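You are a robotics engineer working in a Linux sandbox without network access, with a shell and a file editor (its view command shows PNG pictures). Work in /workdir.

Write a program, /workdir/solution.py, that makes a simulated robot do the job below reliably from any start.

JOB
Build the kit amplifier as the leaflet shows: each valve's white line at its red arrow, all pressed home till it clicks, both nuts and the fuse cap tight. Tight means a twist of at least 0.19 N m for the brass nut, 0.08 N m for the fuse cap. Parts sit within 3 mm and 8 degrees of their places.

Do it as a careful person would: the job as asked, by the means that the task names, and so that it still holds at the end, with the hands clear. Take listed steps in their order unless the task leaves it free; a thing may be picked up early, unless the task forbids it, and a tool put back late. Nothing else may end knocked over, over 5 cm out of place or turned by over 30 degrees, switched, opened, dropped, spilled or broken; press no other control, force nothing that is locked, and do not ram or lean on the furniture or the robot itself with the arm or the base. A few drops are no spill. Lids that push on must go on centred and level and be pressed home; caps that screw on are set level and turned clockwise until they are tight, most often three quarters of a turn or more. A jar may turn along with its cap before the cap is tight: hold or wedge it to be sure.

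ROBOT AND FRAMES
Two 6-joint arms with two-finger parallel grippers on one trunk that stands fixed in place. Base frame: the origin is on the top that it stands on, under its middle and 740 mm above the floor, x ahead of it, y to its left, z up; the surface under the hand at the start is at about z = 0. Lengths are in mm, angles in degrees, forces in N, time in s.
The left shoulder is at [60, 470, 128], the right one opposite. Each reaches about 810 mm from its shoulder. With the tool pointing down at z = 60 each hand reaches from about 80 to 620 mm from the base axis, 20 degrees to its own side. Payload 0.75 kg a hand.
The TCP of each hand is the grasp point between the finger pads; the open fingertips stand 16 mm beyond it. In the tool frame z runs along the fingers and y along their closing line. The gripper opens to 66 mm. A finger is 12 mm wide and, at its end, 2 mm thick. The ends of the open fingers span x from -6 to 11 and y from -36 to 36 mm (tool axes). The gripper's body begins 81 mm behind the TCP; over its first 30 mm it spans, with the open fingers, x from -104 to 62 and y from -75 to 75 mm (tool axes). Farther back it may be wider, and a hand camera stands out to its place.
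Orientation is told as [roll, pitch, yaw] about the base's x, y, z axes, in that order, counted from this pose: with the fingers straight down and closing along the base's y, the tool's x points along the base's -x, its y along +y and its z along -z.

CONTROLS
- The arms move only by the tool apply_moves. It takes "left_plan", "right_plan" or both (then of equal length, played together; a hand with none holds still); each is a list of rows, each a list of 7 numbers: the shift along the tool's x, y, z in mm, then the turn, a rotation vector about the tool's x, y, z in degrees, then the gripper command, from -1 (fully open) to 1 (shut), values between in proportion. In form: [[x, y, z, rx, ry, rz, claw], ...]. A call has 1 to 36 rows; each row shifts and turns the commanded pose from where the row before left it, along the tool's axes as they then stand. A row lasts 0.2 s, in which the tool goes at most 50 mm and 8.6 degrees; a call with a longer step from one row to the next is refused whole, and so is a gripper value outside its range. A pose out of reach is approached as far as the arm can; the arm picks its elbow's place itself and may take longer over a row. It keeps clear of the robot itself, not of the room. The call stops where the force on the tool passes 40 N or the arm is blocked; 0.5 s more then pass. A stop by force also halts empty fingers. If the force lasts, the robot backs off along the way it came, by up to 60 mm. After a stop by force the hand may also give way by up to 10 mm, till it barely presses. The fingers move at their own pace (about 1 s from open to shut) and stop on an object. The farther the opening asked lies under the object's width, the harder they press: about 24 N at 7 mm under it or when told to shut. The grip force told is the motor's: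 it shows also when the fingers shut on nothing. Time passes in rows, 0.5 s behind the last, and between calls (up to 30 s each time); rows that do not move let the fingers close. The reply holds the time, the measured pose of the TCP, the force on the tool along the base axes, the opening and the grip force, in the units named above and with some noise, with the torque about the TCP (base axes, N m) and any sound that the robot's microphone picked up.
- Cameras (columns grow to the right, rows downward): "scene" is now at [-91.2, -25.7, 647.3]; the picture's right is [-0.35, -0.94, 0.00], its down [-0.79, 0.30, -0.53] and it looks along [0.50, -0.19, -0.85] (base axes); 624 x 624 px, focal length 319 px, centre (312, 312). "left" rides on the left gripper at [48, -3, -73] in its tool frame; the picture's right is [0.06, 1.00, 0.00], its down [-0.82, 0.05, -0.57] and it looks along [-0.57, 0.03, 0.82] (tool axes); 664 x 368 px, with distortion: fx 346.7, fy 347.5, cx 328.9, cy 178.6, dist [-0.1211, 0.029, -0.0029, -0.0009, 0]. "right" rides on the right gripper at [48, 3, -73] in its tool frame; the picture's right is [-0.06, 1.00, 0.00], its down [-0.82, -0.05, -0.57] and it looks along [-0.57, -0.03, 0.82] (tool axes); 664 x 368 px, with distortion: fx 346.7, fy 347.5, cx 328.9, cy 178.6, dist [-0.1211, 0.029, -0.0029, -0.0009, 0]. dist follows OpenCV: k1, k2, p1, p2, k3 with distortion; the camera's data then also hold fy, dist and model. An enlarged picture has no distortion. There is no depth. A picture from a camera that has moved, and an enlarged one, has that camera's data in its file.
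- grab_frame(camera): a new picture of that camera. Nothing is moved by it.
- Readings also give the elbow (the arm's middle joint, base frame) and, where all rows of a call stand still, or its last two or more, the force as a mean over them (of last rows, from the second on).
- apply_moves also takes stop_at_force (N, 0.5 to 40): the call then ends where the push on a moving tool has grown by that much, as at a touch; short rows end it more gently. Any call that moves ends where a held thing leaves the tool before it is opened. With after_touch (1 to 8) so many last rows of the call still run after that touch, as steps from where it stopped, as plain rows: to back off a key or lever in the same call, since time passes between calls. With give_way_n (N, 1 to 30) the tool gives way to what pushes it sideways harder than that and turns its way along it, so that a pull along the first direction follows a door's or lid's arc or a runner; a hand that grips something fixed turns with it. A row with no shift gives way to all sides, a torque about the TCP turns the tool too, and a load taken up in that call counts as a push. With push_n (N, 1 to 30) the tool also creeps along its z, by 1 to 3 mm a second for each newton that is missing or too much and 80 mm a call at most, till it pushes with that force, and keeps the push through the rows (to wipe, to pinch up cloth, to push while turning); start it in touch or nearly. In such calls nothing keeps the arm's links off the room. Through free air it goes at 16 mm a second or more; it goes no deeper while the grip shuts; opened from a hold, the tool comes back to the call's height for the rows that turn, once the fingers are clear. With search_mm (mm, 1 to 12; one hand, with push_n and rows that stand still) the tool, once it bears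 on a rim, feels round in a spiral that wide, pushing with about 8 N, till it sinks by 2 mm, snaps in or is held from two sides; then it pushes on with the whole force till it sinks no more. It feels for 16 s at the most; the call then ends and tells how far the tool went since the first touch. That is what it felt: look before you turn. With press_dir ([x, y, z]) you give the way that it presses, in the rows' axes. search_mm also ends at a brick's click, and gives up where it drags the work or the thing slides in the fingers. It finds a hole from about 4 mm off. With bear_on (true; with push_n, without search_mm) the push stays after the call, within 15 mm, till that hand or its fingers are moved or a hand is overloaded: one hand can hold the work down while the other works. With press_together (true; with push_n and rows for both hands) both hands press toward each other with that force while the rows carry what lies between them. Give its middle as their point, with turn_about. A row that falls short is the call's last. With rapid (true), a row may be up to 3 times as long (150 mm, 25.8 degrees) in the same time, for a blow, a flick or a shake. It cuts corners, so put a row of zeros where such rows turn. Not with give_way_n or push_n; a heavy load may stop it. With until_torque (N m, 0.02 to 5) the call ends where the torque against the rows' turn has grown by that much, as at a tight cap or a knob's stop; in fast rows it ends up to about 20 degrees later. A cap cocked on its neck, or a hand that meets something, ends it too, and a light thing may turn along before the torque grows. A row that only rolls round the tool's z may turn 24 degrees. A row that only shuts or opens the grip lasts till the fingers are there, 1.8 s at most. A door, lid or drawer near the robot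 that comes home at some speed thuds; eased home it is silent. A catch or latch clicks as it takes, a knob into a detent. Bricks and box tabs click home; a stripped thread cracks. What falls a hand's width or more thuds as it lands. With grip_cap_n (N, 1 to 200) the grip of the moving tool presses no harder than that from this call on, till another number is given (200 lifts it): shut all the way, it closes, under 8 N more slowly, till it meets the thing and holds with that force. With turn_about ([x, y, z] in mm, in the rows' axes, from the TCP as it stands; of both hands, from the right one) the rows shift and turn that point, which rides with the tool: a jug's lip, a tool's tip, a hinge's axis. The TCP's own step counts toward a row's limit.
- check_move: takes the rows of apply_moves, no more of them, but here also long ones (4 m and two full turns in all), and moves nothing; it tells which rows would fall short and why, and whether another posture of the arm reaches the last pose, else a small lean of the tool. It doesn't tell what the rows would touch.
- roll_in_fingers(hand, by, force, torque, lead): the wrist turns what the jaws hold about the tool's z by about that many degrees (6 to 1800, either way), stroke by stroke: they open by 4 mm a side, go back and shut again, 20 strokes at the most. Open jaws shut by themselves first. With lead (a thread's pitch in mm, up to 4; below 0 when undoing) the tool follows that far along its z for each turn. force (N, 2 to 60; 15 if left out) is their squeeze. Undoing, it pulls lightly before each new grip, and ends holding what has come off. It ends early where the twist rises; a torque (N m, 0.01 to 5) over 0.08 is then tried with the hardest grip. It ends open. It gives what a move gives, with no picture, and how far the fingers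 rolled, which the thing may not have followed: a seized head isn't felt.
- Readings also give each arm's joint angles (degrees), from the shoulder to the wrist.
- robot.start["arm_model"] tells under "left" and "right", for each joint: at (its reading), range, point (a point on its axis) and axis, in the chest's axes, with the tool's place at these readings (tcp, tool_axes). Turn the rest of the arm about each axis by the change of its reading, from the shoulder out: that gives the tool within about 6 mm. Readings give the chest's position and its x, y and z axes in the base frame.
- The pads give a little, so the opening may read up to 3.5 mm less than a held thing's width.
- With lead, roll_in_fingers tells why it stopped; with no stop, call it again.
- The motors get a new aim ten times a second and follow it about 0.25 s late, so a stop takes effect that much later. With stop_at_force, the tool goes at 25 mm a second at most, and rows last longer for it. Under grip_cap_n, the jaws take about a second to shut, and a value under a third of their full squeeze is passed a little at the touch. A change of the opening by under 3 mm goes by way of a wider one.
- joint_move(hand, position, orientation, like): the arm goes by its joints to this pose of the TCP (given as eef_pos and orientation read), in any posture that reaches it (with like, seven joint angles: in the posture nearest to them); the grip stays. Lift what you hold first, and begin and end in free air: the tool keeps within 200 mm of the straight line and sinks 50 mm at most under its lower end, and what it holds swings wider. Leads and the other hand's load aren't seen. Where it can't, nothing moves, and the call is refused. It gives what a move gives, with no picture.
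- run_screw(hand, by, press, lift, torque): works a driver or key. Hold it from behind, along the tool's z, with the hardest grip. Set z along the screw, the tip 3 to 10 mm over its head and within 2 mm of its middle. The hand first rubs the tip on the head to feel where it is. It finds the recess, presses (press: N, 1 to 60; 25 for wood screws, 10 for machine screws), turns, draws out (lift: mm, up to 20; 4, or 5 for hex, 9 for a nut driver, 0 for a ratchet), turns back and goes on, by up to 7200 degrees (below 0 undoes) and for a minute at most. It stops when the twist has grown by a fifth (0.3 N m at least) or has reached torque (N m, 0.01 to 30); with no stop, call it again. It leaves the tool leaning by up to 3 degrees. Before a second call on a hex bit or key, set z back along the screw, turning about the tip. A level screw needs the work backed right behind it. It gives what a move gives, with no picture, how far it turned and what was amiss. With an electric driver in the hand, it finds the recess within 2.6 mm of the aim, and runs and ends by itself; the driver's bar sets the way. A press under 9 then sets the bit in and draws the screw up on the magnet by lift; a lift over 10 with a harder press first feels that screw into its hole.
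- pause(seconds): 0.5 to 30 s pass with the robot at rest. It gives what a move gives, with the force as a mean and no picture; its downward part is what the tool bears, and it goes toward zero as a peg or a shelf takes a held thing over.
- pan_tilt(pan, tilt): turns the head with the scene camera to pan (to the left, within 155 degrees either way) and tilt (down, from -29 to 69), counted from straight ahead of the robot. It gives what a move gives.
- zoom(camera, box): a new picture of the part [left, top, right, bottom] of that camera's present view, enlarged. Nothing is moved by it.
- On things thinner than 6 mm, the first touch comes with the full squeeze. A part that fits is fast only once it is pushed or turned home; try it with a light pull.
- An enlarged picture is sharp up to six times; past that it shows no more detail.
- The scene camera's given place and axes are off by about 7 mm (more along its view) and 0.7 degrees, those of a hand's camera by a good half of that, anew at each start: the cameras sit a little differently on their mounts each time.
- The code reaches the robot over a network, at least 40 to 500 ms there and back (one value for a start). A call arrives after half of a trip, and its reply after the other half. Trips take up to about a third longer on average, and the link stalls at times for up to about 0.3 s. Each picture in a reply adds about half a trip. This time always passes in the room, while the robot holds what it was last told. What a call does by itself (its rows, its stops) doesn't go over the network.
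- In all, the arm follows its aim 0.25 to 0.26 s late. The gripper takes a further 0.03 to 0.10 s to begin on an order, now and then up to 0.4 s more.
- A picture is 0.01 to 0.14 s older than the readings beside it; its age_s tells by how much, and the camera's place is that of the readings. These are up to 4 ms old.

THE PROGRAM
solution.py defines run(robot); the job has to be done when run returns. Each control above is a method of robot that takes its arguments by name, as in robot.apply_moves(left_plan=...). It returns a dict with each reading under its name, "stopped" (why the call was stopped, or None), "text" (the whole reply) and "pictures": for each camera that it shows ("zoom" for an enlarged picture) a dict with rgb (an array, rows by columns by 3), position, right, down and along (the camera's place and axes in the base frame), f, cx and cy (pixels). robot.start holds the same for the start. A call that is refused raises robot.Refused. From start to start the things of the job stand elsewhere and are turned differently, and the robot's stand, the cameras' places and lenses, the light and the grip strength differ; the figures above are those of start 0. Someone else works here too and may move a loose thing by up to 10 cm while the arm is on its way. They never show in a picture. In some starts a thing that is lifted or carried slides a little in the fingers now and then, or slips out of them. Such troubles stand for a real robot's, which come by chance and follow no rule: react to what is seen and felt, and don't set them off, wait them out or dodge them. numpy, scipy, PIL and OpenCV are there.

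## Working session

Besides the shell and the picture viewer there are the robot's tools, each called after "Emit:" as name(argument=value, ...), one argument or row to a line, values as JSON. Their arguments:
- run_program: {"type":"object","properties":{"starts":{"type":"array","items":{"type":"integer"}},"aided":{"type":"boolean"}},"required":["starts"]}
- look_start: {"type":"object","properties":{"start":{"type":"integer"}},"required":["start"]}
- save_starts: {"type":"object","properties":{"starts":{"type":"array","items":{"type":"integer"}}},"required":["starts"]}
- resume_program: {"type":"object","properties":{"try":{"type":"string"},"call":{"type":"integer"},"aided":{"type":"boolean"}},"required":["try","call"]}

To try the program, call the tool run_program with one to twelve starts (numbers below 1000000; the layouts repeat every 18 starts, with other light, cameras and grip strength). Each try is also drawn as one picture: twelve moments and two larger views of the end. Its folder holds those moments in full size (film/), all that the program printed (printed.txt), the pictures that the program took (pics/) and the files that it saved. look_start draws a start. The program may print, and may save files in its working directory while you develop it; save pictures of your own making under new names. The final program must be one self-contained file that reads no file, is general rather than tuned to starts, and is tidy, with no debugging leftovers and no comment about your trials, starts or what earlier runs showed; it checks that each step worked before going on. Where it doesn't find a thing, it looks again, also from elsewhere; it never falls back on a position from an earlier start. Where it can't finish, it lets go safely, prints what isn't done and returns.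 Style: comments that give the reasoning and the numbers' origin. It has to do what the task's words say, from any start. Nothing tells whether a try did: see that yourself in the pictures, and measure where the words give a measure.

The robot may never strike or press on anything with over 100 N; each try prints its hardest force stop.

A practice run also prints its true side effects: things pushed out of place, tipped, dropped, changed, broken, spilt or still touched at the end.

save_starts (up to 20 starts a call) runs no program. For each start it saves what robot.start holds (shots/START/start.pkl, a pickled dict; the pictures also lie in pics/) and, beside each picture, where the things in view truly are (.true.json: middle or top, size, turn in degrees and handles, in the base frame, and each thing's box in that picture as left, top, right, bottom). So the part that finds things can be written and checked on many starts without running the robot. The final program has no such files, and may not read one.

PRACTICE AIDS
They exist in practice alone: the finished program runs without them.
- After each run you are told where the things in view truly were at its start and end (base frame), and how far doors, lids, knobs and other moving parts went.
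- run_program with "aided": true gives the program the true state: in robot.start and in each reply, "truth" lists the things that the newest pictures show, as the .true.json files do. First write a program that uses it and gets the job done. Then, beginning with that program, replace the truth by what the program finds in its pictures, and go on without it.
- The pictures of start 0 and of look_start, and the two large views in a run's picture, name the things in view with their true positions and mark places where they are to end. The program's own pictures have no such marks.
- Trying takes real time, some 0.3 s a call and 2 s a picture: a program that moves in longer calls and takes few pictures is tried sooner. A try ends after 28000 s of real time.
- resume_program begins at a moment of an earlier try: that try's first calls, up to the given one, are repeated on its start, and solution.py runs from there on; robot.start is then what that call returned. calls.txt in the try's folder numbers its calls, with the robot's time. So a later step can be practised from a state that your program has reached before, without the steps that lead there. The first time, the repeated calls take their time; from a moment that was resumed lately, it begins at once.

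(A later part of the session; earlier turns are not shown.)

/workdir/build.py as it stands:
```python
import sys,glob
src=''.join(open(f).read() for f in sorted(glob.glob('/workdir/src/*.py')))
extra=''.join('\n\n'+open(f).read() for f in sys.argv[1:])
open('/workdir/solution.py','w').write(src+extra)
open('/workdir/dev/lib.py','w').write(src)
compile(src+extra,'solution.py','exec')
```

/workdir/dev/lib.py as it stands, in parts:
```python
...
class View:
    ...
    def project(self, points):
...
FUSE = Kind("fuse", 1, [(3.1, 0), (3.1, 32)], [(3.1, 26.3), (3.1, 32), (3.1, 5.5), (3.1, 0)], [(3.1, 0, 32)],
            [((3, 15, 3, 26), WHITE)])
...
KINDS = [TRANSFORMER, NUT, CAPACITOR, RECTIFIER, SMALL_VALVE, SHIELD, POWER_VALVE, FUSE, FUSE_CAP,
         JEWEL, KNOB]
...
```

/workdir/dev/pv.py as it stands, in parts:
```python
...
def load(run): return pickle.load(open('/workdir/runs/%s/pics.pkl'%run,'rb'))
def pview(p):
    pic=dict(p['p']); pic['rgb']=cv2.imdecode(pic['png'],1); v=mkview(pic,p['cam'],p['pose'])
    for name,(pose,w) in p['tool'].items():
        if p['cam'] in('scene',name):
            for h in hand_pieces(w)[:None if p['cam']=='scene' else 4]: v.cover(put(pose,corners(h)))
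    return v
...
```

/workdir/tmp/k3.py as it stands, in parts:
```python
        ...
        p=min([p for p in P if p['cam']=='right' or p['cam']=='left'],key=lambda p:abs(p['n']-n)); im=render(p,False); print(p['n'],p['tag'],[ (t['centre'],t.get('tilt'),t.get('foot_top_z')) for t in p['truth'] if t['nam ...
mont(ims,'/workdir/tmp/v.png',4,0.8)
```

```bash
cd /workdir && cat src/20_edges* | head -130; cat tmp/k8.py; cat tmp/st.py; cat dev/sl.sh; free -m; nproc
```

```text
# ---------------------------------------------------------------------------------------------
# Pictures, and fitting the edges of a known shape to them
# ---------------------------------------------------------------------------------------------

def stated_pose(picture):
    u, _, v = np.linalg.svd(np.array([picture["right"], picture["down"], picture["along"]]).T)
    return frame(u @ v, picture["position"])


class View:
    """A picture with the best known pose of its camera."""

    def __init__(self, picture, camera):
        self.camera = camera
        self.rgb = picture["rgb"]
        self.stated = self.pose = stated_pose(picture)
        self.focal = np.array([picture["f"], picture.get("fy", picture["f"])])
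        self.centre = np.array([picture["cx"], picture["cy"]])
        self.lens = picture.get("dist")
        self.size = np.array(self.rgb.shape[1::-1])
        # The square root evens out contrast between sunlit and shaded places; the blur takes
        # the grain and the sharpening halos out.
        self.tone = cv2.GaussianBlur(np.sqrt(self.rgb.astype(np.float32) + 8) * 16, (0, 0), 0.8)
        self.covered = np.zeros(self.rgb.shape[:2], np.uint8)
        dx, dy = (cv2.Sobel(self.tone, -1, *order, scale=1 / 8) for order in ((1, 0), (0, 1)))
        xx, xy, yy = (np.einsum("ijk,ijk->ij", a, b) for a, b in ((dx, dx), (dx, dy), (dy, dy)))
        self.slopes = np.sqrt(xx + yy)
        # The edges' doubled direction as a vector: 1 long on a clear edge, 0 on plain ground.
        # Grain gives a squared slope of about 2; an edge of 6 counts half.
        self.field = np.dstack([xx - yy, 2 * xy]) / (xx + yy + 6)[..., None]

    @property
    def eye(self):
        return self.pose[:3, 3]

    def project(self, points):
        seen = put(inverse(self.pose), points)
        # Points far outside the picture are held back, as the lens formula folds over there.
        xy = np.clip(seen[..., :2] / np.maximum(seen[..., 2:], 1.0), -2, 2)
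        if self.lens is not None:
            k1, k2, p1, p2, _ = self.lens
            x, y = xy[..., 0], xy[..., 1]
            r2 = x * x + y * y
            gain = 1 + k1 * r2 + k2 * r2 * r2
            xy = np.stack([x * gain + 2 * p1 * x * y + p2 * (r2 + 2 * x * x),
                           y * gain + p1 * (r2 + 2 * y * y) + 2 * p2 * x * y], -1)
        return xy * self.focal + self.centre

    def rays(self, pixels):
        xy = (np.asarray(pixels, float) - self.centre) / self.focal
        if self.lens is not None:
            xy = cv2.undistortPoints(xy.reshape(-1, 1, 2), np.eye(3), np.array(self.lens)
                                     ).reshape(xy.shape)
        return unit(np.concatenate([xy, np.ones_like(xy[..., :1])], -1)) @ self.pose[:3, :3].T

    def on_level(self, pixels, z):
        rays = self.rays(pixels)
        return self.eye + rays * (z - self.eye[2]) / np.minimum(rays[..., 2:], -0.05)

    def scale(self, point):
        """Pixels to the millimetre at a point."""
        return self.focal[0] / max((point - self.eye) @ self.pose[:3, 2], 1.0)

    def shows(self, pixels, border=3):
        inside = ((pixels > border) & (pixels < self.size - 1 - border)).all(-1)
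        at = np.clip(pixels, 0, self.size - 1).astype(int)
        return inside & (self.covered[at[..., 1], at[..., 0]] == 0)

    def cover(self, points):
        """Marks what a convex thing with these corners hides."""
        ahead = put(inverse(self.pose), points)[:, 2] > 5
        if ahead.sum() > 2:
            hull = cv2.convexHull(self.project(points[ahead]).round().astype(np.int32))
            cv2.fillConvexPoly(self.covered, hull, 1)

    def without(self, solids):
        """The same view with what these solids fill left out."""
        view = copy.copy(self)
        view.covered = self.covered.copy()
        for solid in solids:
            view.cover(solid.corners())
        return view

    def sample(self, pixels, image=None):
        at = np.atleast_2d(pixels).astype(np.float32)
        at = at if at.ndim == 3 else at[:, None]
        values = cv2.remap(self.tone if image is None else image, at[..., 0], at[..., 1],
                           cv2.INTER_LINEAR, borderMode=cv2.BORDER_REPLICATE)
        return values.reshape(pixels.shape[:-1] + (-1,))


# An outline is an array with a row for each sample of an edge: its place and the edge's way.

def arc(x, y, z, radius, count, start=0, end=360):
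    a = np.radians(start + (np.arange(count) + 0.5) / count * (end - start))
    c, s = np.cos(a), np.sin(a)
    return np.stack([x + radius * c, y + radius * s, z + 0 * c, -s, c, 0 * c], 1)


def stroke(a, b, count):
    a, b = np.array(a, float), np.array(b, float)
    share = (np.arange(count)[:, None] + 0.5) / count
    return np.hstack([a + share * (b - a), np.tile(unit(b - a), (count, 1))])


def moved(pose, outline):
    return np.hstack([put(pose, outline[:, :3]), outline[:, 3:] @ pose[:3, :3].T])


def in_picture(view, outline):
    """Pixels and edge normals of an outline that is given in the base frame."""
    pixels = view.project(outline[:, :3])
    along = unit(view.project(outline[:, :3] + 0.1 * outline[:, 3:]) - pixels)
    return pixels, np.stack([-along[:, 1], along[:, 0]], 1)


def nearest_edges(view, pixels, normals, reach):
    """Offset along each normal to the most likely edge within reach, and that edge's weight."""
    steps = np.arange(-reach - 1, reach + 1.01, 0.5)
    lines = pixels[:, None] + steps[:, None] * normals[:, None]
    side = normals[:, None, ::-1] * (1.2, -1.2)
    profile = (view.sample(lines + side) + view.sample(lines - side)) / 2
    slope = length(profile[:, 2:] - profile[:, :-2])
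    steps, middle = steps[2:-2], slope[:, 1:-1]
    peak = (middle >= slope[:, 2:]) & (middle > slope[:, :-2])
    # A strong edge counts no more than a clear one (slope 15), so that nearness decides.
    merit = peak * np.minimum(middle, 15) * np.exp(-0.5 * (steps / (0.6 * reach)) ** 2)
    row, best = np.arange(len(pixels)), merit.argmax(1)
from st import *
np.set_printoptions(precision=1)
P=load('023_start73'); b=from_state('023_start73',988); b.loose=[p for p in b.loose if p.kind is not FUSE]
p=[p for p in P if p['n']==988 and p['tag']=='survey'][-1]; v=pview(p)
T=shift(73,-269,3.1)@turn(2,81)@turn(1,90)@shift(z=-16)
for T0 in (T,shift(73,-269,3.1)@turn(2,81+180)@turn(1,90)@shift(z=-16)):
    s=recognised(v,FUSE,T0,FALLEN,b.solids(),8); print('true',s.centre,s.score,lean(s.pose))
for z in [(75,-245),(314,195),(310,-471)]:
    f=find_parts([v],{FUSE:1},np.repeat(z,2)+(-110,110,-110,110),b.supports(),b.racks,b.parts()); print(z,[(q.centre,q.score,lean(q.pose)) for q in f])
p=Part(FUSE,T); b.loose.append(p); pl=Planner(b,FUSE); a=[a for a in b.arms if a.name=='right'][0]
c,o=pl.table(a,p.pose,pl.all_grasps,25,p); print(np.isfinite(c).sum(),c.min())
G=p.pose@pl.all_grasps; ok=(G[...,2,2]<-0.3)&np.isfinite(b.strain(a,G)); G=G[ok]
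cl=clearances(b.obstacles(p),G,finger_points(12)); print(np.sort(cl)[::-1][:10],G[cl.argmax()][2,2])
w=pl.best(p,steps()[7].places[0],b.arms); print(w[0])
"""bench from a stateN.pkl"""
import sys; sys.path[:0]=['/workdir/dev','/workdir/tmp']
from p1 import *
from pv import load,pview,render
def from_state(run,n):
    st=pickle.load(open('/workdir/runs/%s/state%d.pkl'%(run,n),'rb')); lay=int(run.split('start')[1])%18
    b=mkbench(18+lay); b.calibration.x=st['x']; b.calibration.anchor=st['anchor']; b.wall=st['wall']; b.racks=[(RACKS[i],p) for i,p in st['racks']]; b.leaflets=st['leaflets']
    b.loose,b.mounted,allp=[],[],[]
    for k,pose,m,marked in st['parts']:
        p=Part(KINDS[k],pose); p.marked=marked; allp.append(p)
        if m: p.seat=inverse(b.chassis)@pose; b.mounted.append(p)
        else: b.loose.append(p)
    for a,(q,w,hold,i) in zip(b.arms,st['arms']): a.q,a.width,a.hold,a.load=q,w,hold,None if i is None else allp[i]
    return b
#!/bin/bash
# sl.sh RUN FROM TO : log lines by call number
awk -v a=$2 -v b=$3 '{n=substr($2,2)+0} n>=a && n<=b' /workdir/runs/$1/log.txt | grep -vE "chassis (left|right|scene) sup 0.[5-9]" | sed -E 's/ +/ /g; s/moved\(tool\)/mv/; s/true-mine/tm/; s/^ ?[0-9.]+ //; s/\[apply_moves\] //; s/the (left|right) tool went since the first touch/went/; s/stopped in row [0-9]+ \((left|right) hand\)://' | cut -c1-${4:-150}
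               total        used        free      shared  buff/cache   available
Mem:            3987         356        3410          13         447        3631
Swap:              0           0           0
2
```

```bash
cd /workdir && grep -n "permits False\|TROUBLE\|PICK" runs/023_start82/log.txt | tail -32 | cut -c1-170; python3 - <<'E'
import pickle
L=pickle.load(open('/workdir/runs/023_start82/calls.pkl','rb'))
c=[l for l in L if l['name']=='check_move']
print(len(c)); 
for l in c[-12:]: print(l['n'],l['by'][:4],{k:v for k,v in l['r'].items()})
E
grep -n "check_move" runs/023_start82/log.txt | tail -12 | cut -c1-400
```

```text
593:1522.0 #978 PICK power valve left at [75.6 84.  47.5] lean 0 tilt 0 open 47.0 score 0.65
612:1581.2 #1009 PICK fuse right at [ 262.9 -419.8   20. ] lean 0 tilt 0 open 24.0 score 0.68
623:1622.2 #1031 PICK fuse cap right at [ 180.5 -388.6   15. ] lean 0 tilt 12 open 40.0 score 0.73
645:1768.3 #1123 PICK lamp lens right at [ 238.1 -566.9    8.5] lean 0 tilt 12 open 36.0 score 0.87
657:1804.6 #1143 PICK pointer knob left at [392.9 165.2   9.4] lean 0 tilt 0 open 45.0 score 0.90
659:1817.5 #1146 PICK pointer knob left at [391.4 165.3   9.4] lean 0 tilt 0 open 45.0 score 0.90
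674:1897.0 #1195 PICK pointer knob left at [168.3 335.1   9.4] lean 0 tilt 12 open 45.0 score 0.89
676:1908.2 #1198 PICK pointer knob left at [166.4 334.8   9.4] lean 0 tilt 12 open 45.0 score 0.89
679:1914.2 #1201     permits False r 172 z 21 lean 12
680:1914.2 #1201 PICK pointer knob left at [168.5 334.3   9.5] lean 0 tilt 12 open 45.0 score 0.89
683:1916.6 #1204     permits False r 171 z 21 lean 12
684:1916.6 #1204 PICK pointer knob left at [168.5 334.5   9.5] lean 0 tilt 12 open 45.0 score 0.89
687:1919.3 #1207     permits False r 172 z 21 lean 12
688:1919.3 #1207 PICK pointer knob left at [168.9 334.5   9.5] lean 0 tilt 12 open 45.0 score 0.89
691:1921.9 #1210     permits False r 171 z 21 lean 12
692:1921.9 #1210 PICK pointer knob left at [168.6 334.6   9.5] lean 0 tilt 12 open 45.0 score 0.89
695:1924.3 #1213     permits False r 172 z 21 lean 12
696:1924.3 #1213 TROUBLE no grasp suits its place ['deliver', 'advance', 'build', 'run', 'run']
701:1928.8 #1224 PICK pointer knob left at [169.1 334.4   9.5] lean 0 tilt 12 open 45.0 score 0.89
704:1938.4 #1227     permits False r 172 z 21 lean 12
705:1938.4 #1227 PICK pointer knob left at [168.7 334.5   9.5] lean 0 tilt 12 open 45.0 score 0.89
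708:1940.9 #1230     permits False r 172 z 21 lean 12
709:1940.9 #1230 PICK pointer knob left at [168.8 334.6   9.5] lean 0 tilt 12 open 45.0 score 0.89
712:1943.2 #1233     permits False r 171 z 21 lean 12
713:1943.2 #1233 PICK pointer knob left at [168.7 334.8   9.5] lean 0 tilt 12 open 45.0 score 0.89
716:1945.7 #1236     permits False r 172 z 21 lean 12
717:1945.7 #1236 PICK pointer knob left at [168.8 334.6   9.5] lean 0 tilt 12 open 45.0 score 0.89
720:1948.0 #1239     permits False r 171 z 21 lean 12
721:1948.0 #1239 PICK pointer knob left at [168.8 334.7   9.5] lean 0 tilt 12 open 45.0 score 0.89
724:1950.5 #1242     permits False r 171 z 21 lean 12
725:1950.5 #1242 TROUBLE no grasp suits its place ['deliver', 'advance', 'build', 'run', 'run']
730:1955.0 #1253 PICK pointer knob left at [168.6 334.7   9.5] lean 0 tilt 12 open 45.0 score 0.89
186
1201 ['permits', '_', 'pick', '_'] {'stopped': None, 'left hand would fall short': "row 7 (row 7: the arm would meet the robot's body; short by 5.0 mm and 0.0 degrees; another posture of the arm reaches the last pose)"}
1204 ['permits', '_', 'pick', '_'] {'stopped': None, 'left hand would fall short': "row 7 (row 7: the arm would meet the robot's body; short by 5.0 mm and 0.0 degrees; another posture of the arm reaches the last pose)"}
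1207 ['permits', '_', 'pick', '_'] {'stopped': None, 'left hand would fall short': "row 7 (row 7: the arm would meet the robot's body; short by 5.0 mm and 0.0 degrees; another posture of the arm reaches the last pose)"}
1210 ['permits', '_', 'pick', '_'] {'stopped': None, 'left hand would fall short': "row 7 (row 7: the arm would meet the robot's body; short by 5.0 mm and 0.0 degrees; another posture of the arm reaches the last pose)"}
1213 ['permits', '_', 'pick', '_'] {'stopped': None, 'left hand would fall short': "row 7 (row 7: the arm would meet the robot's body; short by 5.0 mm and 0.0 degrees; another posture of the arm reaches the last pose)"}
1227 ['permits', '_', 'pick', '_'] {'stopped': None, 'left hand would fall short': "row 7 (row 7: the arm would meet the robot's body; short by 5.0 mm and 0.0 degrees; another posture of the arm reaches the last pose)"}
1230 ['permits', '_', 'pick', '_'] {'stopped': None, 'left hand would fall short': "row 7 (row 7: the arm would meet the robot's body; short by 5.0 mm and 0.0 degrees; another posture of the arm reaches the last pose)"}
1233 ['permits', '_', 'pick', '_'] {'stopped': None, 'left hand would fall short': "row 7 (row 7: the arm would meet the robot's body; short by 5.0 mm and 0.0 degrees; another posture of the arm reaches the last pose)"}
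1236 ['permits', '_', 'pick', '_'] {'stopped': None, 'left hand would fall short': "row 7 (row 7: the arm would meet the robot's body; short by 5.0 mm and 0.0 degrees; another posture of the arm reaches the last pose)"}
1239 ['permits', '_', 'pick', '_'] {'stopped': None, 'left hand would fall short': "row 7 (row 7: the arm would meet the robot's body; short by 5.0 mm and 0.0 degrees; another posture of the arm reaches the last pose)"}
1242 ['permits', '_', 'pick', '_'] {'stopped': None, 'left hand would fall short': "row 7 (row 7: the arm would meet the robot's body; short by 5.0 mm and 0.0 degrees; another posture of the arm reaches the last pose)"}
1256 ['permits', '_', 'pick', '_'] {'stopped': None, 'every row is in reach': ''}
531:1289.4 #869       [check_move] right hand would fall short: row 10 (row 10: the arm would meet the robot's body; short by 44.0 mm and 0.0 degrees; no clear posture reaches the last pose from here; it does with the tool turned by [-9.0, 19.0, -21.0] degrees about the base axes)
678:1914.2 #1201       [check_move] left hand would fall short: row 7 (row 7: the arm would meet the robot's body; short by 5.0 mm and 0.0 degrees; another posture of the arm reaches the last pose)
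682:1916.6 #1204       [check_move] left hand would fall short: row 7 (row 7: the arm would meet the robot's body; short by 5.0 mm and 0.0 degrees; another posture of the arm reaches the last pose)
686:1919.3 #1207       [check_move] left hand would fall short: row 7 (row 7: the arm would meet the robot's body; short by 5.0 mm and 0.0 degrees; another posture of the arm reaches the last pose)
690:1921.9 #1210       [check_move] left hand would fall short: row 7 (row 7: the arm would meet the robot's body; short by 5.0 mm and 0.0 degrees; another posture of the arm reaches the last pose)
694:1924.3 #1213       [check_move] left hand would fall short: row 7 (row 7: the arm would meet the robot's body; short by 5.0 mm and 0.0 degrees; another posture of the arm reaches the last pose)
703:1938.4 #1227       [check_move] left hand would fall short: row 7 (row 7: the arm would meet the robot's body; short by 5.0 mm and 0.0 degrees; another posture of the arm reaches the last pose)
707:1940.9 #1230       [check_move] left hand would fall short: row 7 (row 7: the arm would meet the robot's body; short by 5.0 mm and 0.0 degrees; another posture of the arm reaches the last pose)
711:1943.2 #1233       [check_move] left hand would fall short: row 7 (row 7: the arm would meet the robot's body; short by 5.0 mm and 0.0 degrees; another posture of the arm reaches the last pose)
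715:1945.7 #1236       [check_move] left hand would fall short: row 7 (row 7: the arm would meet the robot's body; short by 5.0 mm and 0.0 degrees; another posture of the arm reaches the last pose)
719:1948.0 #1239       [check_move] left hand would fall short: row 7 (row 7: the arm would meet the robot's body; short by 5.0 mm and 0.0 degrees; another posture of the arm reaches the last pose)
723:1950.5 #1242       [check_move] left hand would fall short: row 7 (row 7: the arm would meet the robot's body; short by 5.0 mm and 0.0 degrees; another posture of the arm reaches the last pose)
```

```bash
cd /workdir && cat > tmp/k9.py <<'E'
from st import *
P=load('023_start73')
p=[p for p in P if p['n']==988 and p['tag']=='survey'][-1]; v=pview(p)
ims=[]
for c in [(73,-269,3),(314,195,10),(310,-471,10)]:
    x,y=v.project(np.array(c,float)).astype(int); ims.append(cv2.resize(v.rgb[y-60:y+60,x-60:x+60],(360,360),interpolation=cv2.INTER_CUBIC))
fs=[p for p in P if p.get('kind')==KINDS.index(FUSE)]
print([(p['n'],p['tag'],round(p['score'],2)) for p in fs])
row2=[cv2.resize(pview(p).rgb,(360,200)) for p in fs[:6]]
while len(row2)<6: row2.append(np.zeros((200,360,3),np.uint8))
cv2.imwrite('/workdir/tmp/v.png',np.vstack([np.hstack(ims),np.hstack(row2[:3]),np.hstack(row2[3:])])[...,::-1])
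E
python3 build.py >/dev/null; cd tmp && python3 k9.py; grep -n "PICK fuse " -A22 ../runs/023_start73/log.txt | head -60 | cut -c1-190
```

```text
327:1522.1 #873 PICK fuse right at [ 313.  -469.6   20. ] lean 0 tilt 0 open 24.0 score 0.66
328-1529.4 #875    look locate 0.65 moved(tool) [0.6 3.6 0. ] turn 0.0 w 23.9 true-mine [ 0.7  0.4 -0. ] yaw -90 tilt 0 z [4.0, 36.0]
329-1537.0 #880 MOUNT fuse [115. -68.]
330-1541.1 #882    chassis right sup 0.41 hits 17 [-0.1  0.1  0.3  0.   0.  -0. ] UNSOUND (False,) False
331-1546.8 #885      dip(3) 1.1 miss [0.2 0.5] [ 0.2  3.2 15.1  0.5 -0.2  0.6] F [-2.0, -1.7, 13.0] [-0.16, 0.09, 0.04] w 5.1 
332-1553.9 #889      dip(2) -0.1 miss [-0.2  0.1] [-0.   1.7 13.9  0.3  0.1  0.4] F [-1.2, 0.1, 9.9] [-0.12, 0.06, -0.01] w 5.1 
333-1562.2 #894      dip(3) -1.6 miss [0.6 0.2] [ 1.2  5.  12.4  0.3 -0.2  0.4] F [-0.2, -0.3, 5.9] [0.03, -0.01, 0.04] w 5.1 
334-1566.7 #896      lower -2 [ 1.9 16.1  5.4  3.  -0.3  0.5] F [4.5, 7.3, 9.5] [0.27, -0.05, 0.02] w 5.1 
335-1568.6 #897      press 6  [ 1.8 15.9  5.6  3.1 -0.2  0.5] F [3.8, 7.81, 8.36] [0.35, -0.11, 0.04] w 5.1 unsynced
336-1584.2 #898       [apply_moves] the right tool went since the first touch: [1.2, -5.1, -8.8] | stopped in row 2 (right hand): it sank and bears again, or is held from two sides
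337-1584.2 #898      press 8 {'search_mm': 5} [ 4.5 10.3 -3.1  1.2 -0.3  0.4] F [2.77, 5.6, 10.35] [0.04, 0.01, 0.11] w 5.1 unsynced
338-1584.2 #898    inserted False ['pop', 'snap', 'snap', 'snap', 'snap', 'snap', 'snap', 'snap', 'snap', 'snap'] tool lean 1
339-1586.6 #899      lower 24  F [-0.2, -1.7, -0.8] [-0.02, 0.04, 0.01] w 5.1 unsynced
340-1587.5 #901    chassis right sup 0.45 hits 21 [-0.   0.1  0.3  0.   0.   0.1] UNSOUND (False,) False
341-1593.3 #904      dip(3) -4.5 miss [-0.3  0.1] [-0.3 -0.2  9.5 -0.6 -0.1  0.7] F [0.1, -0.6, 0.6] [0.0, 0.05, 0.04] w 5.1 
342-1595.6 #905      lower -2 [ 0.7  0.6 -3.6 -0.  -0.   0.1] F [1.0, 1.5, -1.7] [0.02, -0.06, -0.06] w 5.1 
343-1597.5 #906      press 6  [ 1.   4.6 -8.   1.  -0.2  0.2] F [-0.01, 0.76, 5.31] [-0.17, 0.06, -0.07] w 5.1 unsynced
344-1599.5 #907      press 6  [ 0.9  4.4 -8.2  1.  -0.2  0.2] F [-0.27, 0.82, 8.1] [-0.18, -0.01, -0.05] w 5.1 unsynced
345-1616.5 #908       [apply_moves] the right tool went since the first touch: [-2.5, -8.2, -2.1]
346-1616.5 #908      press 8 {'search_mm': 5} [  1.5  -3.4 -10.2   1.8  -0.5   0.1] F [-0.31, -0.66, 10.36] [0.1, 0.03, 0.06] w 5.1 unsynced
347-1616.5 #908    inserted False ['pop', 'snap', 'snap', 'snap', 'snap', 'snap', 'snap', 'snap', 'snap', 'snap'] tool lean 2
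348-1619.0 #909      lower 24  F [0.0, -0.2, -0.1] [-0.07, 0.06, -0.01] w 5.1 unsynced
349-1619.9 #910 TROUBLE the fuse does not go home ['mount', 'deliver', 'advance', 'build', 'run']
--
361:1672.5 #935 PICK fuse right at [ 146.4 -591.8   16. ] lean 0 tilt 0 open 24.0 score 0.48
362-1682.6 #937    look locate -0.16 moved(tool) [0. 0. 0.] turn 0.0 w 24.4 no truth
363-1682.6 #938 TROUBLE the fuse is not where it was seen ['locate', 'pick', 'deliver', 'advance', 'build']
364-1682.6 #938 RECOVER
365-1682.6 #938 SURVEY
366-1691.7 #941    chassis scene sup 0.80 hits 252 [-0.1 -0.1  0.1 -0.   0.   0. ]  () 
367-1691.7 #949    missing ['fuse'] racks 3 leaflets 2 fallen [] min score 0.84
368-1691.7 #949 SEARCH fuse
369-1717.6 #953     permits True r 151 z 40 lean 0
370-1717.6 #954     permits True r 153 z 40 lean 12
371-1717.6 #955     permits True r 151 z 42 lean 0
372:1717.6 #955 PICK fuse right at [ 125.9 -606.1   16. ] lean 0 tilt 0 open 24.0 score 0.61
373-1732.5 #958    look locate -0.10 moved(tool) [12.  -6.9 -0. ] turn 0.0 w 24.6 no truth
374-1732.5 #959 TROUBLE the fuse is not where it was seen ['locate', 'pick', 'deliver', 'advance', 'build']
375-1732.5 #959 RECOVER
376-1732.5 #959 SURVEY
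377-1741.5 #962    chassis scene sup 0.81 hits 253 [ 0. -0.  0. -0.  0. -0.]  () 
378-1741.5 #970    missing ['fuse'] racks 3 leaflets 2 fallen [] min score 0.84
379-1741.5 #970 SEARCH fuse
380-1763.5 #973     permits True r 139 z 40 lean 12
381-1763.5 #974     permits True r 138 z 39 lean 25
382:1763.5 #974 PICK fuse right at [ 160.1 -562.6   16. ] lean 0 tilt 12 open 24.0 score 0.68
383-1773.8 #976    look locate 0.06 moved(tool) [-9.4 11.  -2. ] turn 0.0 w 24.3 no truth
384-1773.8 #977 TROUBLE the fuse is not where it was seen ['locate', 'pick', 'deliver', 'advance', 'build']
385-1773.8 #977 RECOVER
386-1773.8 #977 SURVEY
387-1783.2 #980    chassis scene sup 0.81 hits 253 [-0.   0.1 -0.1 -0.   0.   0. ]  () 
388-1783.2 #988    missing [] racks 3 leaflets 2 fallen ['fuse'] min score 0.83
389-1783.2 #988 TROUBLE no hand can get at it ['deliver', 'advance', 'build', 'run', 'run']
390-1783.2 #988 RECOVER
391-1783.2 #988 SURVEY
392-1783.2 #990    chassis scene sup 0.83 hits 261 [-0.1 -0.1 -0.   0.   0.   0. ]  () 
393-1783.2 #998    missing [] racks 3 leaflets 2 fallen ['fuse'] min score 0.83
394-1783.2 #998 TROUBLE no hand can get at it ['deliver', 'advance', 'build', 'run', 'run']
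395-1783.2 #998 RECOVER
396-1783.2 #998 SURVEYTraceback (most recent call last):
  File "/workdir/tmp/k9.py", line 1, in <module>
    from st import *
  File "/workdir/tmp/st.py", line 3, in <module>
    from p1 import *
  File "/workdir/tmp/p1.py", line 4, in <module>
    F=pickle.load(open('tmp/furn.pkl','rb'))
                  ~~~~^^^^^^^^^^^^^^^^^^^^^
FileNotFoundError: [Errno 2] No such file or directory: 'tmp/furn.pkl'
```

View /workdir/tmp/v.png

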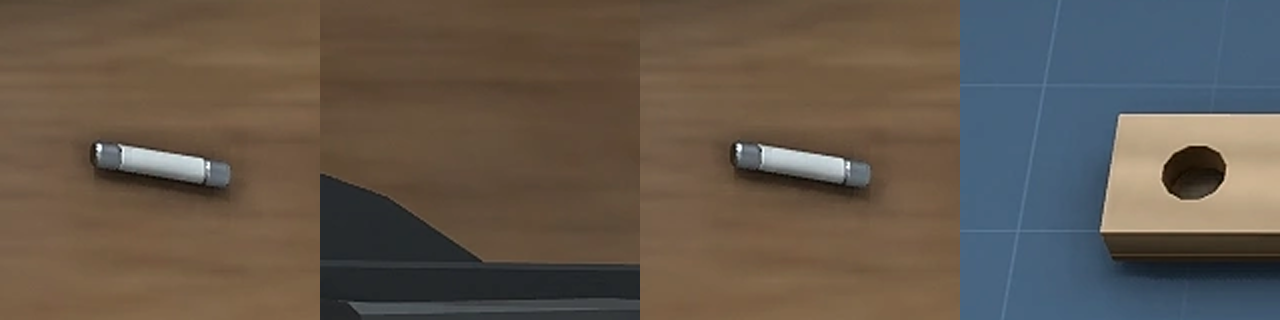

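```bash
cd /workdir && for s in 72 74 75 76 77 78 80 82 84; do echo == $s; grep "PICK fuse [lr]" -A30 runs/023_start$s/log.txt | awk '/PICK fuse cap/{exit} {print}' | grep -E "dip|lower|press|inserted|mounted|locate|confirm" | sed -E 's/ +/ /g; s/^ ?[0-9.]+ //' | cut -c1-130; done; grep -h "END fuse " runs/023_start*/log.txt | grep -v cap | cut -c1-120
```

```text
== 72
#1092 look locate 0.62 moved(tool) [ 0. -1.7 0. ] turn 0.0 w 23.8 true-mine [-0.3 1. -0.1] yaw -90 tilt 0 z [4.0, 36.0]
#1104 dip(2) -3.4 miss [-0.4 0.3] [ 1.2 0.2 10.6 -0.5 -0.4 -0. ] F [0.0, -0.9, -1.5] [0.09, -0.15, 0.04] w 5.1 
#1105 lower -2 [0.2 0.8 0.6 0.1 0.3 0. ] F [0.1, -0.4, 4.7] [-0.03, -0.07, 0.01] w 5.1 
#1106 press 6 [-0.3 1.3 0.5 0.3 0.4 0. ] F [0.36, 0.3, 8.4] [-0.16, 0.14, 0.06] w 5.1 unsynced
#1106 inserted True ['snap', 'pop', 'snap', 'snap', 'snap', 'snap', 'snap', 'pop', 'snap', 'snap', 'pop', 'snap', 'pop', 'pop', 's
#1111 look confirm 0.45 moved(tool) [0. 0.4 0. ] turn 0.7 w 24.4 true-mine [-0.1 0.3 0. ] yaw 171 tilt 0 z [54.0, 86.0]
#1111 mounted true-mine [-0.3 -0.1 0. ] yaw 171 tilt 0 z [54.0, 86.0] likeness 0.42
== 74
#1042 look locate 0.59 moved(tool) [-0.2 1. 0. ] turn 0.0 w 23.7 true-mine [ 0.6 -0.1 -0. ] yaw -90 tilt 0 z [4.0, 36.0]
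#1053 dip(4) -4.1 miss [ 0.2 -0.2] [ 0.3 -0.4 9.9 -0.7 0.1 -0.2] F [-0.1, -0.3, -1.0] [0.11, -0.06, 0.0] w 5.4 
#1054 lower -2 [ 1.1 0.5 -0.9 -0.1 -0.3 -0.2] F [-0.2, -0.1, 0.7] [0.08, 0.01, 0.01] w 5.4 
#1055 press 6 [ 1.7 1.4 -0.8 0.3 -0.6 -0.2] F [-0.41, -0.95, 8.74] [-0.09, 0.07, -0.02] w 5.4 unsynced
#1055 inserted True ['snap', 'snap', 'snap', 'snap', 'pop', 'snap', 'pop', 'snap', 'snap', 'pop', 'snap', 'pop', 'snap', 'snap'] t
#1060 look confirm 0.51 moved(tool) [ 0.3 -0.3 0.1] turn 0.9 w 24.4 true-mine [0.1 0.4 0.1] yaw 10 tilt 0 z [54.0, 86.0]
#1060 mounted true-mine [0. 0. 0.] yaw 10 tilt 0 z [54.0, 86.0] likeness 0.49
== 75
#823 look locate 0.56 moved(tool) [ 0.6 2.1 -0. ] turn 0.0 w 24.1 true-mine [ 0.3 0.7 -0.2] yaw -90 tilt 0 z [4.0, 36.0]
#840 dip(9) -5.0 miss [0.7 0.1] [ 0.3 0.2 9. -0.4 0. 0.2] F [1.2, 4.7, 0.0] [-0.09, 0.08, -0.04] w 4.8 
#841 lower -2 [-0.2 1.3 0.6 0.3 0.3 0.1] F [-0.8, 0.3, 3.9] [-0.02, -0.03, 0.04] w 4.8 
#842 press 6 [-0.5 1.9 0.6 0.5 0.3 0.1] F [-1.19, -0.26, 8.63] [-0.14, 0.06, -0.01] w 4.8 unsynced
#842 inserted True ['snap', 'snap', 'snap', 'snap', 'snap', 'snap', 'snap'] tool lean 1
#847 look confirm 0.49 moved(tool) [-0.1 0. 0. ] turn 0.2 w 24.1 true-mine [-0.1 -0.1 0. ] yaw -40 tilt 0 z [54.0, 86.0]
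#847 mounted true-mine [0. 0. 0.] yaw -40 tilt 0 z [54.0, 86.0] likeness 0.46
== 76
#865 look locate 0.60 moved(tool) [ 0.9 -0.8 0. ] turn 0.0 w 23.7 true-mine [ 0.4 -0.4 0.1] yaw -90 tilt 0 z [4.0, 36.0]
#879 dip(5) -3.0 miss [-0.4 -0.5] [ 0.3 0.8 11. 0.1 -0.1 0.2] F [0.2, -2.0, -0.1] [0.16, -0.05, 0.0] w 5.1 
#880 lower -2 [ 0.4 0.7 -1.8 0.5 0.2 0.2] F [-0.4, -0.4, -0.2] [0.13, -0.14, -0.06] w 5.1 
#881 press 6 [-0.6 2.4 -1.9 0.8 0.5 0.2] F [-0.12, -0.84, 7.9] [-0.15, 0.01, -0.05] w 5.1 unsynced
#881 inserted True ['snap', 'snap', 'snap', 'snap', 'snap', 'snap'] tool lean 1
#886 look confirm 0.45 moved(tool) [-2.6 -0.2 0. ] turn 0.4 w 24.3 true-mine [-2.1 -1.2 -0.1] yaw -60 tilt 0 z [54.0, 86.0]
#886 mounted true-mine [-0.1 0.4 -0. ] yaw -60 tilt 0 z [54.0, 86.0] likeness 0.47
== 77
#1012 look locate 0.61 moved(tool) [-0.5 -0.7 0. ] turn 0.0 w 23.8 true-mine [ 2.1 -0.2 -0. ] yaw -90 tilt 0 z [4.0, 36.0]
#1028 dip(6) -4.3 miss [-0.3 -0.4] [ 0.4 -0.9 9.7 -0. -0.4 0.3] F [-0.2, 0.2, -1.6] [0.14, -0.06, -0.01] w 5.3 
#1029 lower -2 [-0.7 -0.8 0.1 -0.1 -0.1 -0. ] F [1.3, 3.1, 4.3] [-0.25, 0.06, -0.06] w 5.3 
#1030 press 6 [-1. -1.2 -0.1 -0.3 0.2 -0. ] F [1.6, 2.0, 8.31] [-0.35, 0.15, -0.03] w 5.3 unsynced
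#1030 inserted True ['snap', 'snap', 'snap', 'snap', 'pop', 'snap', 'snap', 'snap'] tool lean 0
#1035 look confirm 0.44 moved(tool) [0.1 0.3 0. ] turn 0.5 w 24.0 true-mine [0.4 0.3 0. ] yaw 131 tilt 0 z [54.0, 86.0]
#1035 mounted true-mine [0.2 0.1 0. ] yaw 131 tilt 0 z [54.0, 86.0] likeness 0.43
== 78
#961 look locate 0.71 moved(tool) [-1.8 1.2 -0. ] turn 0.0 w 23.7 true-mine [ 2. -0. -0.1] yaw -90 tilt 0 z [4.0, 36.0]
#981 dip(5) -3.8 miss [0.3 0.5] [ 0.2 0.4 10.2 0.5 0.2 -0.9] F [0.5, -1.1, -0.4] [0.06, -0.08, 0.04] w 4.8 
#982 lower -2 [ 0.2 -0.8 0. -0.1 -0. 0.3] F [0.4, -0.5, 5.2] [-0.12, 0.09, 0.04] w 4.8 
#983 press 6 [ 0.2 -1. 0. -0.2 -0.1 0.4] F [0.48, -1.62, 8.27] [-0.16, 0.09, 0.05] w 4.8 unsynced
#983 inserted True ['snap', 'snap', 'snap', 'snap', 'pop', 'snap', 'snap', 'pop', 'snap', 'pop', 'snap', 'snap', 'pop', 'snap', 'p
#988 look confirm 0.52 moved(tool) [0.1 0.2 0.1] turn 0.3 w 23.7 true-mine [1.1 0.3 0.1] yaw 140 tilt 0 z [54.0, 86.0]
#988 mounted true-mine [0.9 0.3 0. ] yaw 140 tilt 0 z [54.0, 86.0] likeness 0.50
== 80
#961 look locate 0.63 moved(tool) [-0.1 -0.6 0. ] turn 0.0 w 24.3 true-mine [ 3.4 -1.3 -0.1] yaw -90 tilt 0 z [4.0, 36.0]
#972 dip(3) 0.5 miss [-0.2 0.2] [ 0.3 -1.4 14.5 -0.5 0.2 0.1] F [-2.8, -2.1, 3.4] [0.01, 0.0, 0.03] w 5.2 
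#977 dip(3) -4.4 miss [ 0.1 -0.1] [-0.5 0.7 9.6 0.1 0.3 -0. ] F [2.5, 3.9, -0.1] [-0.04, -0.04, 0.01] w 5.2 
#978 lower -2 [-0.3 -0.2 0.2 -0.5 0. 0.1] F [-1.1, -1.9, 5.5] [0.02, -0.05, 0.0] w 5.2 
#979 press 6 [-0.3 -0.6 0.1 -0.7 -0.1 0.1] F [-0.26, -1.11, 9.18] [-0.04, -0.04, 0.0] w 5.2 unsynced
#979 inserted True ['snap', 'snap', 'snap', 'snap', 'snap', 'snap'] tool lean 1
#984 look confirm 0.48 moved(tool) [0.1 0.2 0. ] turn 0.5 w 24.2 true-mine [ 1.2 -1.5 0. ] yaw 141 tilt 0 z [54.0, 86.0]
#984 mounted true-mine [ 1. -1.4 0. ] yaw 141 tilt 0 z [54.0, 86.0] likeness 0.49
== 82
#1012 look locate 0.63 moved(tool) [ 0. 1.2 -0. ] turn 0.0 w 23.8 true-mine [0.9 0.3 0. ] yaw -90 tilt 0 z [4.0, 36.0]
#1024 dip(5) -3.7 miss [-0.1 0.5] [-0.4 0.4 10.3 0.4 0.4 -0.1] F [0.3, 0.0, 0.7] [-0.05, 0.03, -0.01] w 5.2 
#1025 lower -2 [ 0.2 0.2 -0.5 0.1 0.1 -0. ] F [-1.7, -1.2, 4.3] [0.02, 0.01, -0.03] w 5.2 
#1026 press 6 [ 0.3 -0.2 -0.5 -0.1 -0.1 -0. ] F [-0.25, -1.33, 8.5] [-0.21, 0.15, 0.05] w 5.2 unsynced
#1026 inserted True ['snap', 'snap', 'snap', 'snap', 'snap', 'snap', 'snap'] tool lean 0
#1031 look confirm 0.50 moved(tool) [0.1 0.2 0. ] turn 0.5 w 24.3 true-mine [ 0.4 -0.1 0. ] yaw 130 tilt 0 z [54.0, 86.0]
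#1031 mounted true-mine [ 0.2 -0.1 -0. ] yaw 130 tilt 0 z [54.0, 86.0] likeness 0.46
== 84
#992 look locate 0.55 moved(tool) [-3.2 -1.2 -0. ] turn 0.0 w 23.9 true-mine [-1.4 0.1 0.2] yaw -90 tilt 0 z [4.0, 36.0]
#1008 dip(5) -3.3 miss [0.6 0.1] [ 0.6 -0.2 10.7 -0.5 -0.3 0.1] F [-0.2, -3.9, -1.6] [0.06, -0.07, 0.07] w 4.9 
#1009 lower -2 [ 0.4 0.7 -2.1 0. 0.1 -0.1] F [1.4, 0.6, 1.0] [-0.02, 0.02, 0.04] w 4.9 
#1010 press 6 [ 0.3 1.2 -2.2 0.4 0.3 -0.1] F [1.35, -0.96, 8.38] [-0.17, 0.03, 0.0] w 4.9 unsynced
#1010 inserted True ['snap', 'snap', 'snap', 'snap', 'snap', 'snap', 'pop', 'snap', 'snap', 'pop', 'snap', 'pop', 'snap', 'snap', 
#1015 look confirm 0.46 moved(tool) [-0. 0.2 0. ] turn 0.1 w 24.2 true-mine [-0.8 -0.1 0. ] yaw 51 tilt 0 z [54.0, 86.0]
#1015 mounted true-mine [-0.7 0.1 -0. ] yaw 51 tilt 0 z [54.0, 86.0] likeness 0.43
2472.8 #1329 END fuse true-mine [-0.3 -0.1  0. ] yaw 171 tilt 0 z [54.0, 86.0]
1996.5 #1237 END fuse no truth
1692.7 #1038 END fuse no truth
1890.3 #1148 END fuse no truth
2044.2 #1276 END fuse no truth
1999.3 #1160 END fuse no truth
2177.6 #1210 END fuse no truth
2001.4 #1277 END fuse no truth
2035.2 #1250 END fuse no truth
```

```bash
cd /workdir && python3 tmp/k9.py
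```

```text
[(875, 'locate', np.float64(0.65)), (937, 'locate', np.float64(-0.16)), (958, 'locate', np.float64(-0.1)), (976, 'locate', np.float32(0.06))]
```

View /workdir/tmp/v.png

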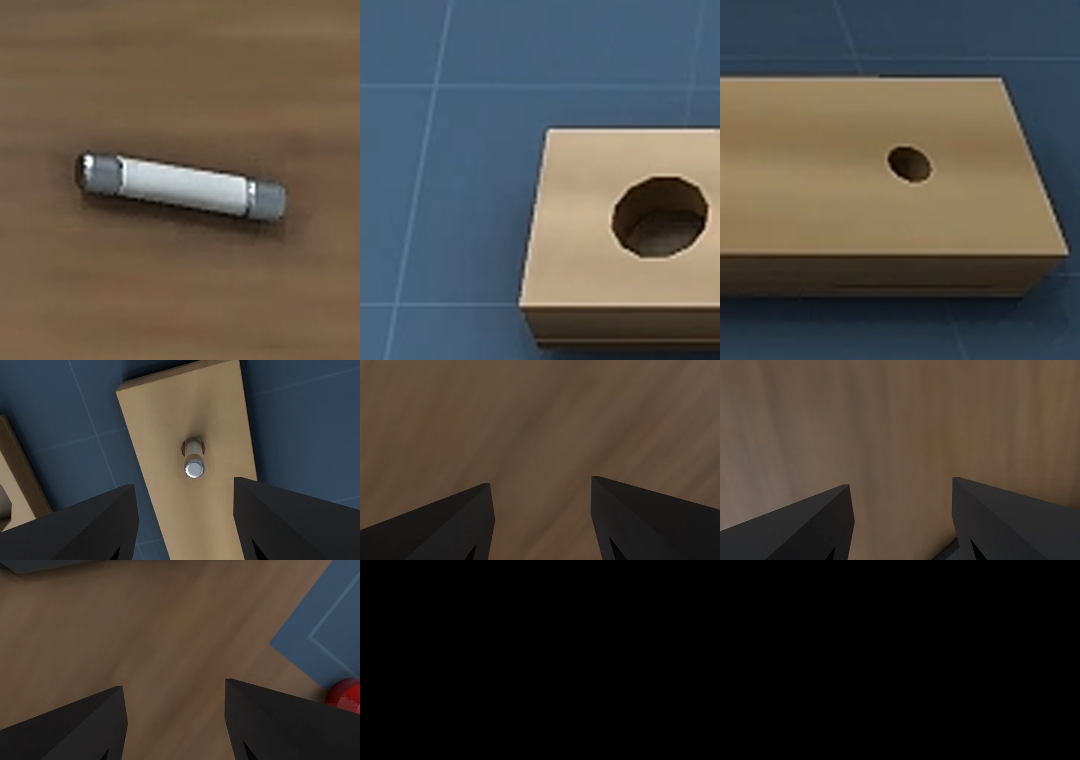

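```bash
cd /workdir && cat > tmp/k9.py <<'E'
from st import *
P=load('023_start73')
ps=[p for p in P if p['tag']=='look_from_above']
print([p['n'] for p in ps])
ims=[]
for p,c in zip([[q for q in ps if q['n']<=n][-1] for n in (935,953,973)],[(146.4,-591.8,16),(125.9,-606.1,16),(160.1,-562.6,16)]):
    v=pview(p); im=v.rgb.copy(); x,y=v.project(np.array(c,float)).astype(int); cv2.circle(im,(x,y),30,(0,255,0)); ims.append(im)
ims.append(pview(ps[0]).rgb)
cv2.imwrite('/workdir/tmp/v.png',np.vstack([np.hstack(ims[:2]),np.hstack(ims[2:])])[...,::-1])
E
python3 tmp/k9.py; sed -n 349,361p runs/023_start73/log.txt | cut -c1-170
```

```text
[929, 931, 952, 972]
1619.9 #910 TROUBLE the fuse does not go home ['mount', 'deliver', 'advance', 'build', 'run']
1619.9 #910 RECOVER
1621.8 #911 SET DOWN [  75. -245.    0.]
1630.2 #914      dip(2) -3.2 miss [-0.2  1. ]  F [-0.3, -2.7, -0.1] [0.06, -0.05, 0.02] w 5.1 
1633.3 #916 SURVEY
1637.5 #919    chassis scene sup 0.82 hits 259 [ 0.2 -0.2 -0.  -0.   0.   0. ]  () 
1637.5 #927    missing ['fuse'] racks 3 leaflets 2 fallen [] min score 0.84
1637.5 #927 SEARCH fuse
1672.5 #932     permits True r 149 z 41 lean 0
1672.5 #933     permits True r 149 z 40 lean 0
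1672.5 #934     permits True r 155 z 38 lean 12
1672.5 #935     permits True r 155 z 38 lean 12
1672.5 #935 PICK fuse right at [ 146.4 -591.8   16. ] lean 0 tilt 0 open 24.0 score 0.48
```

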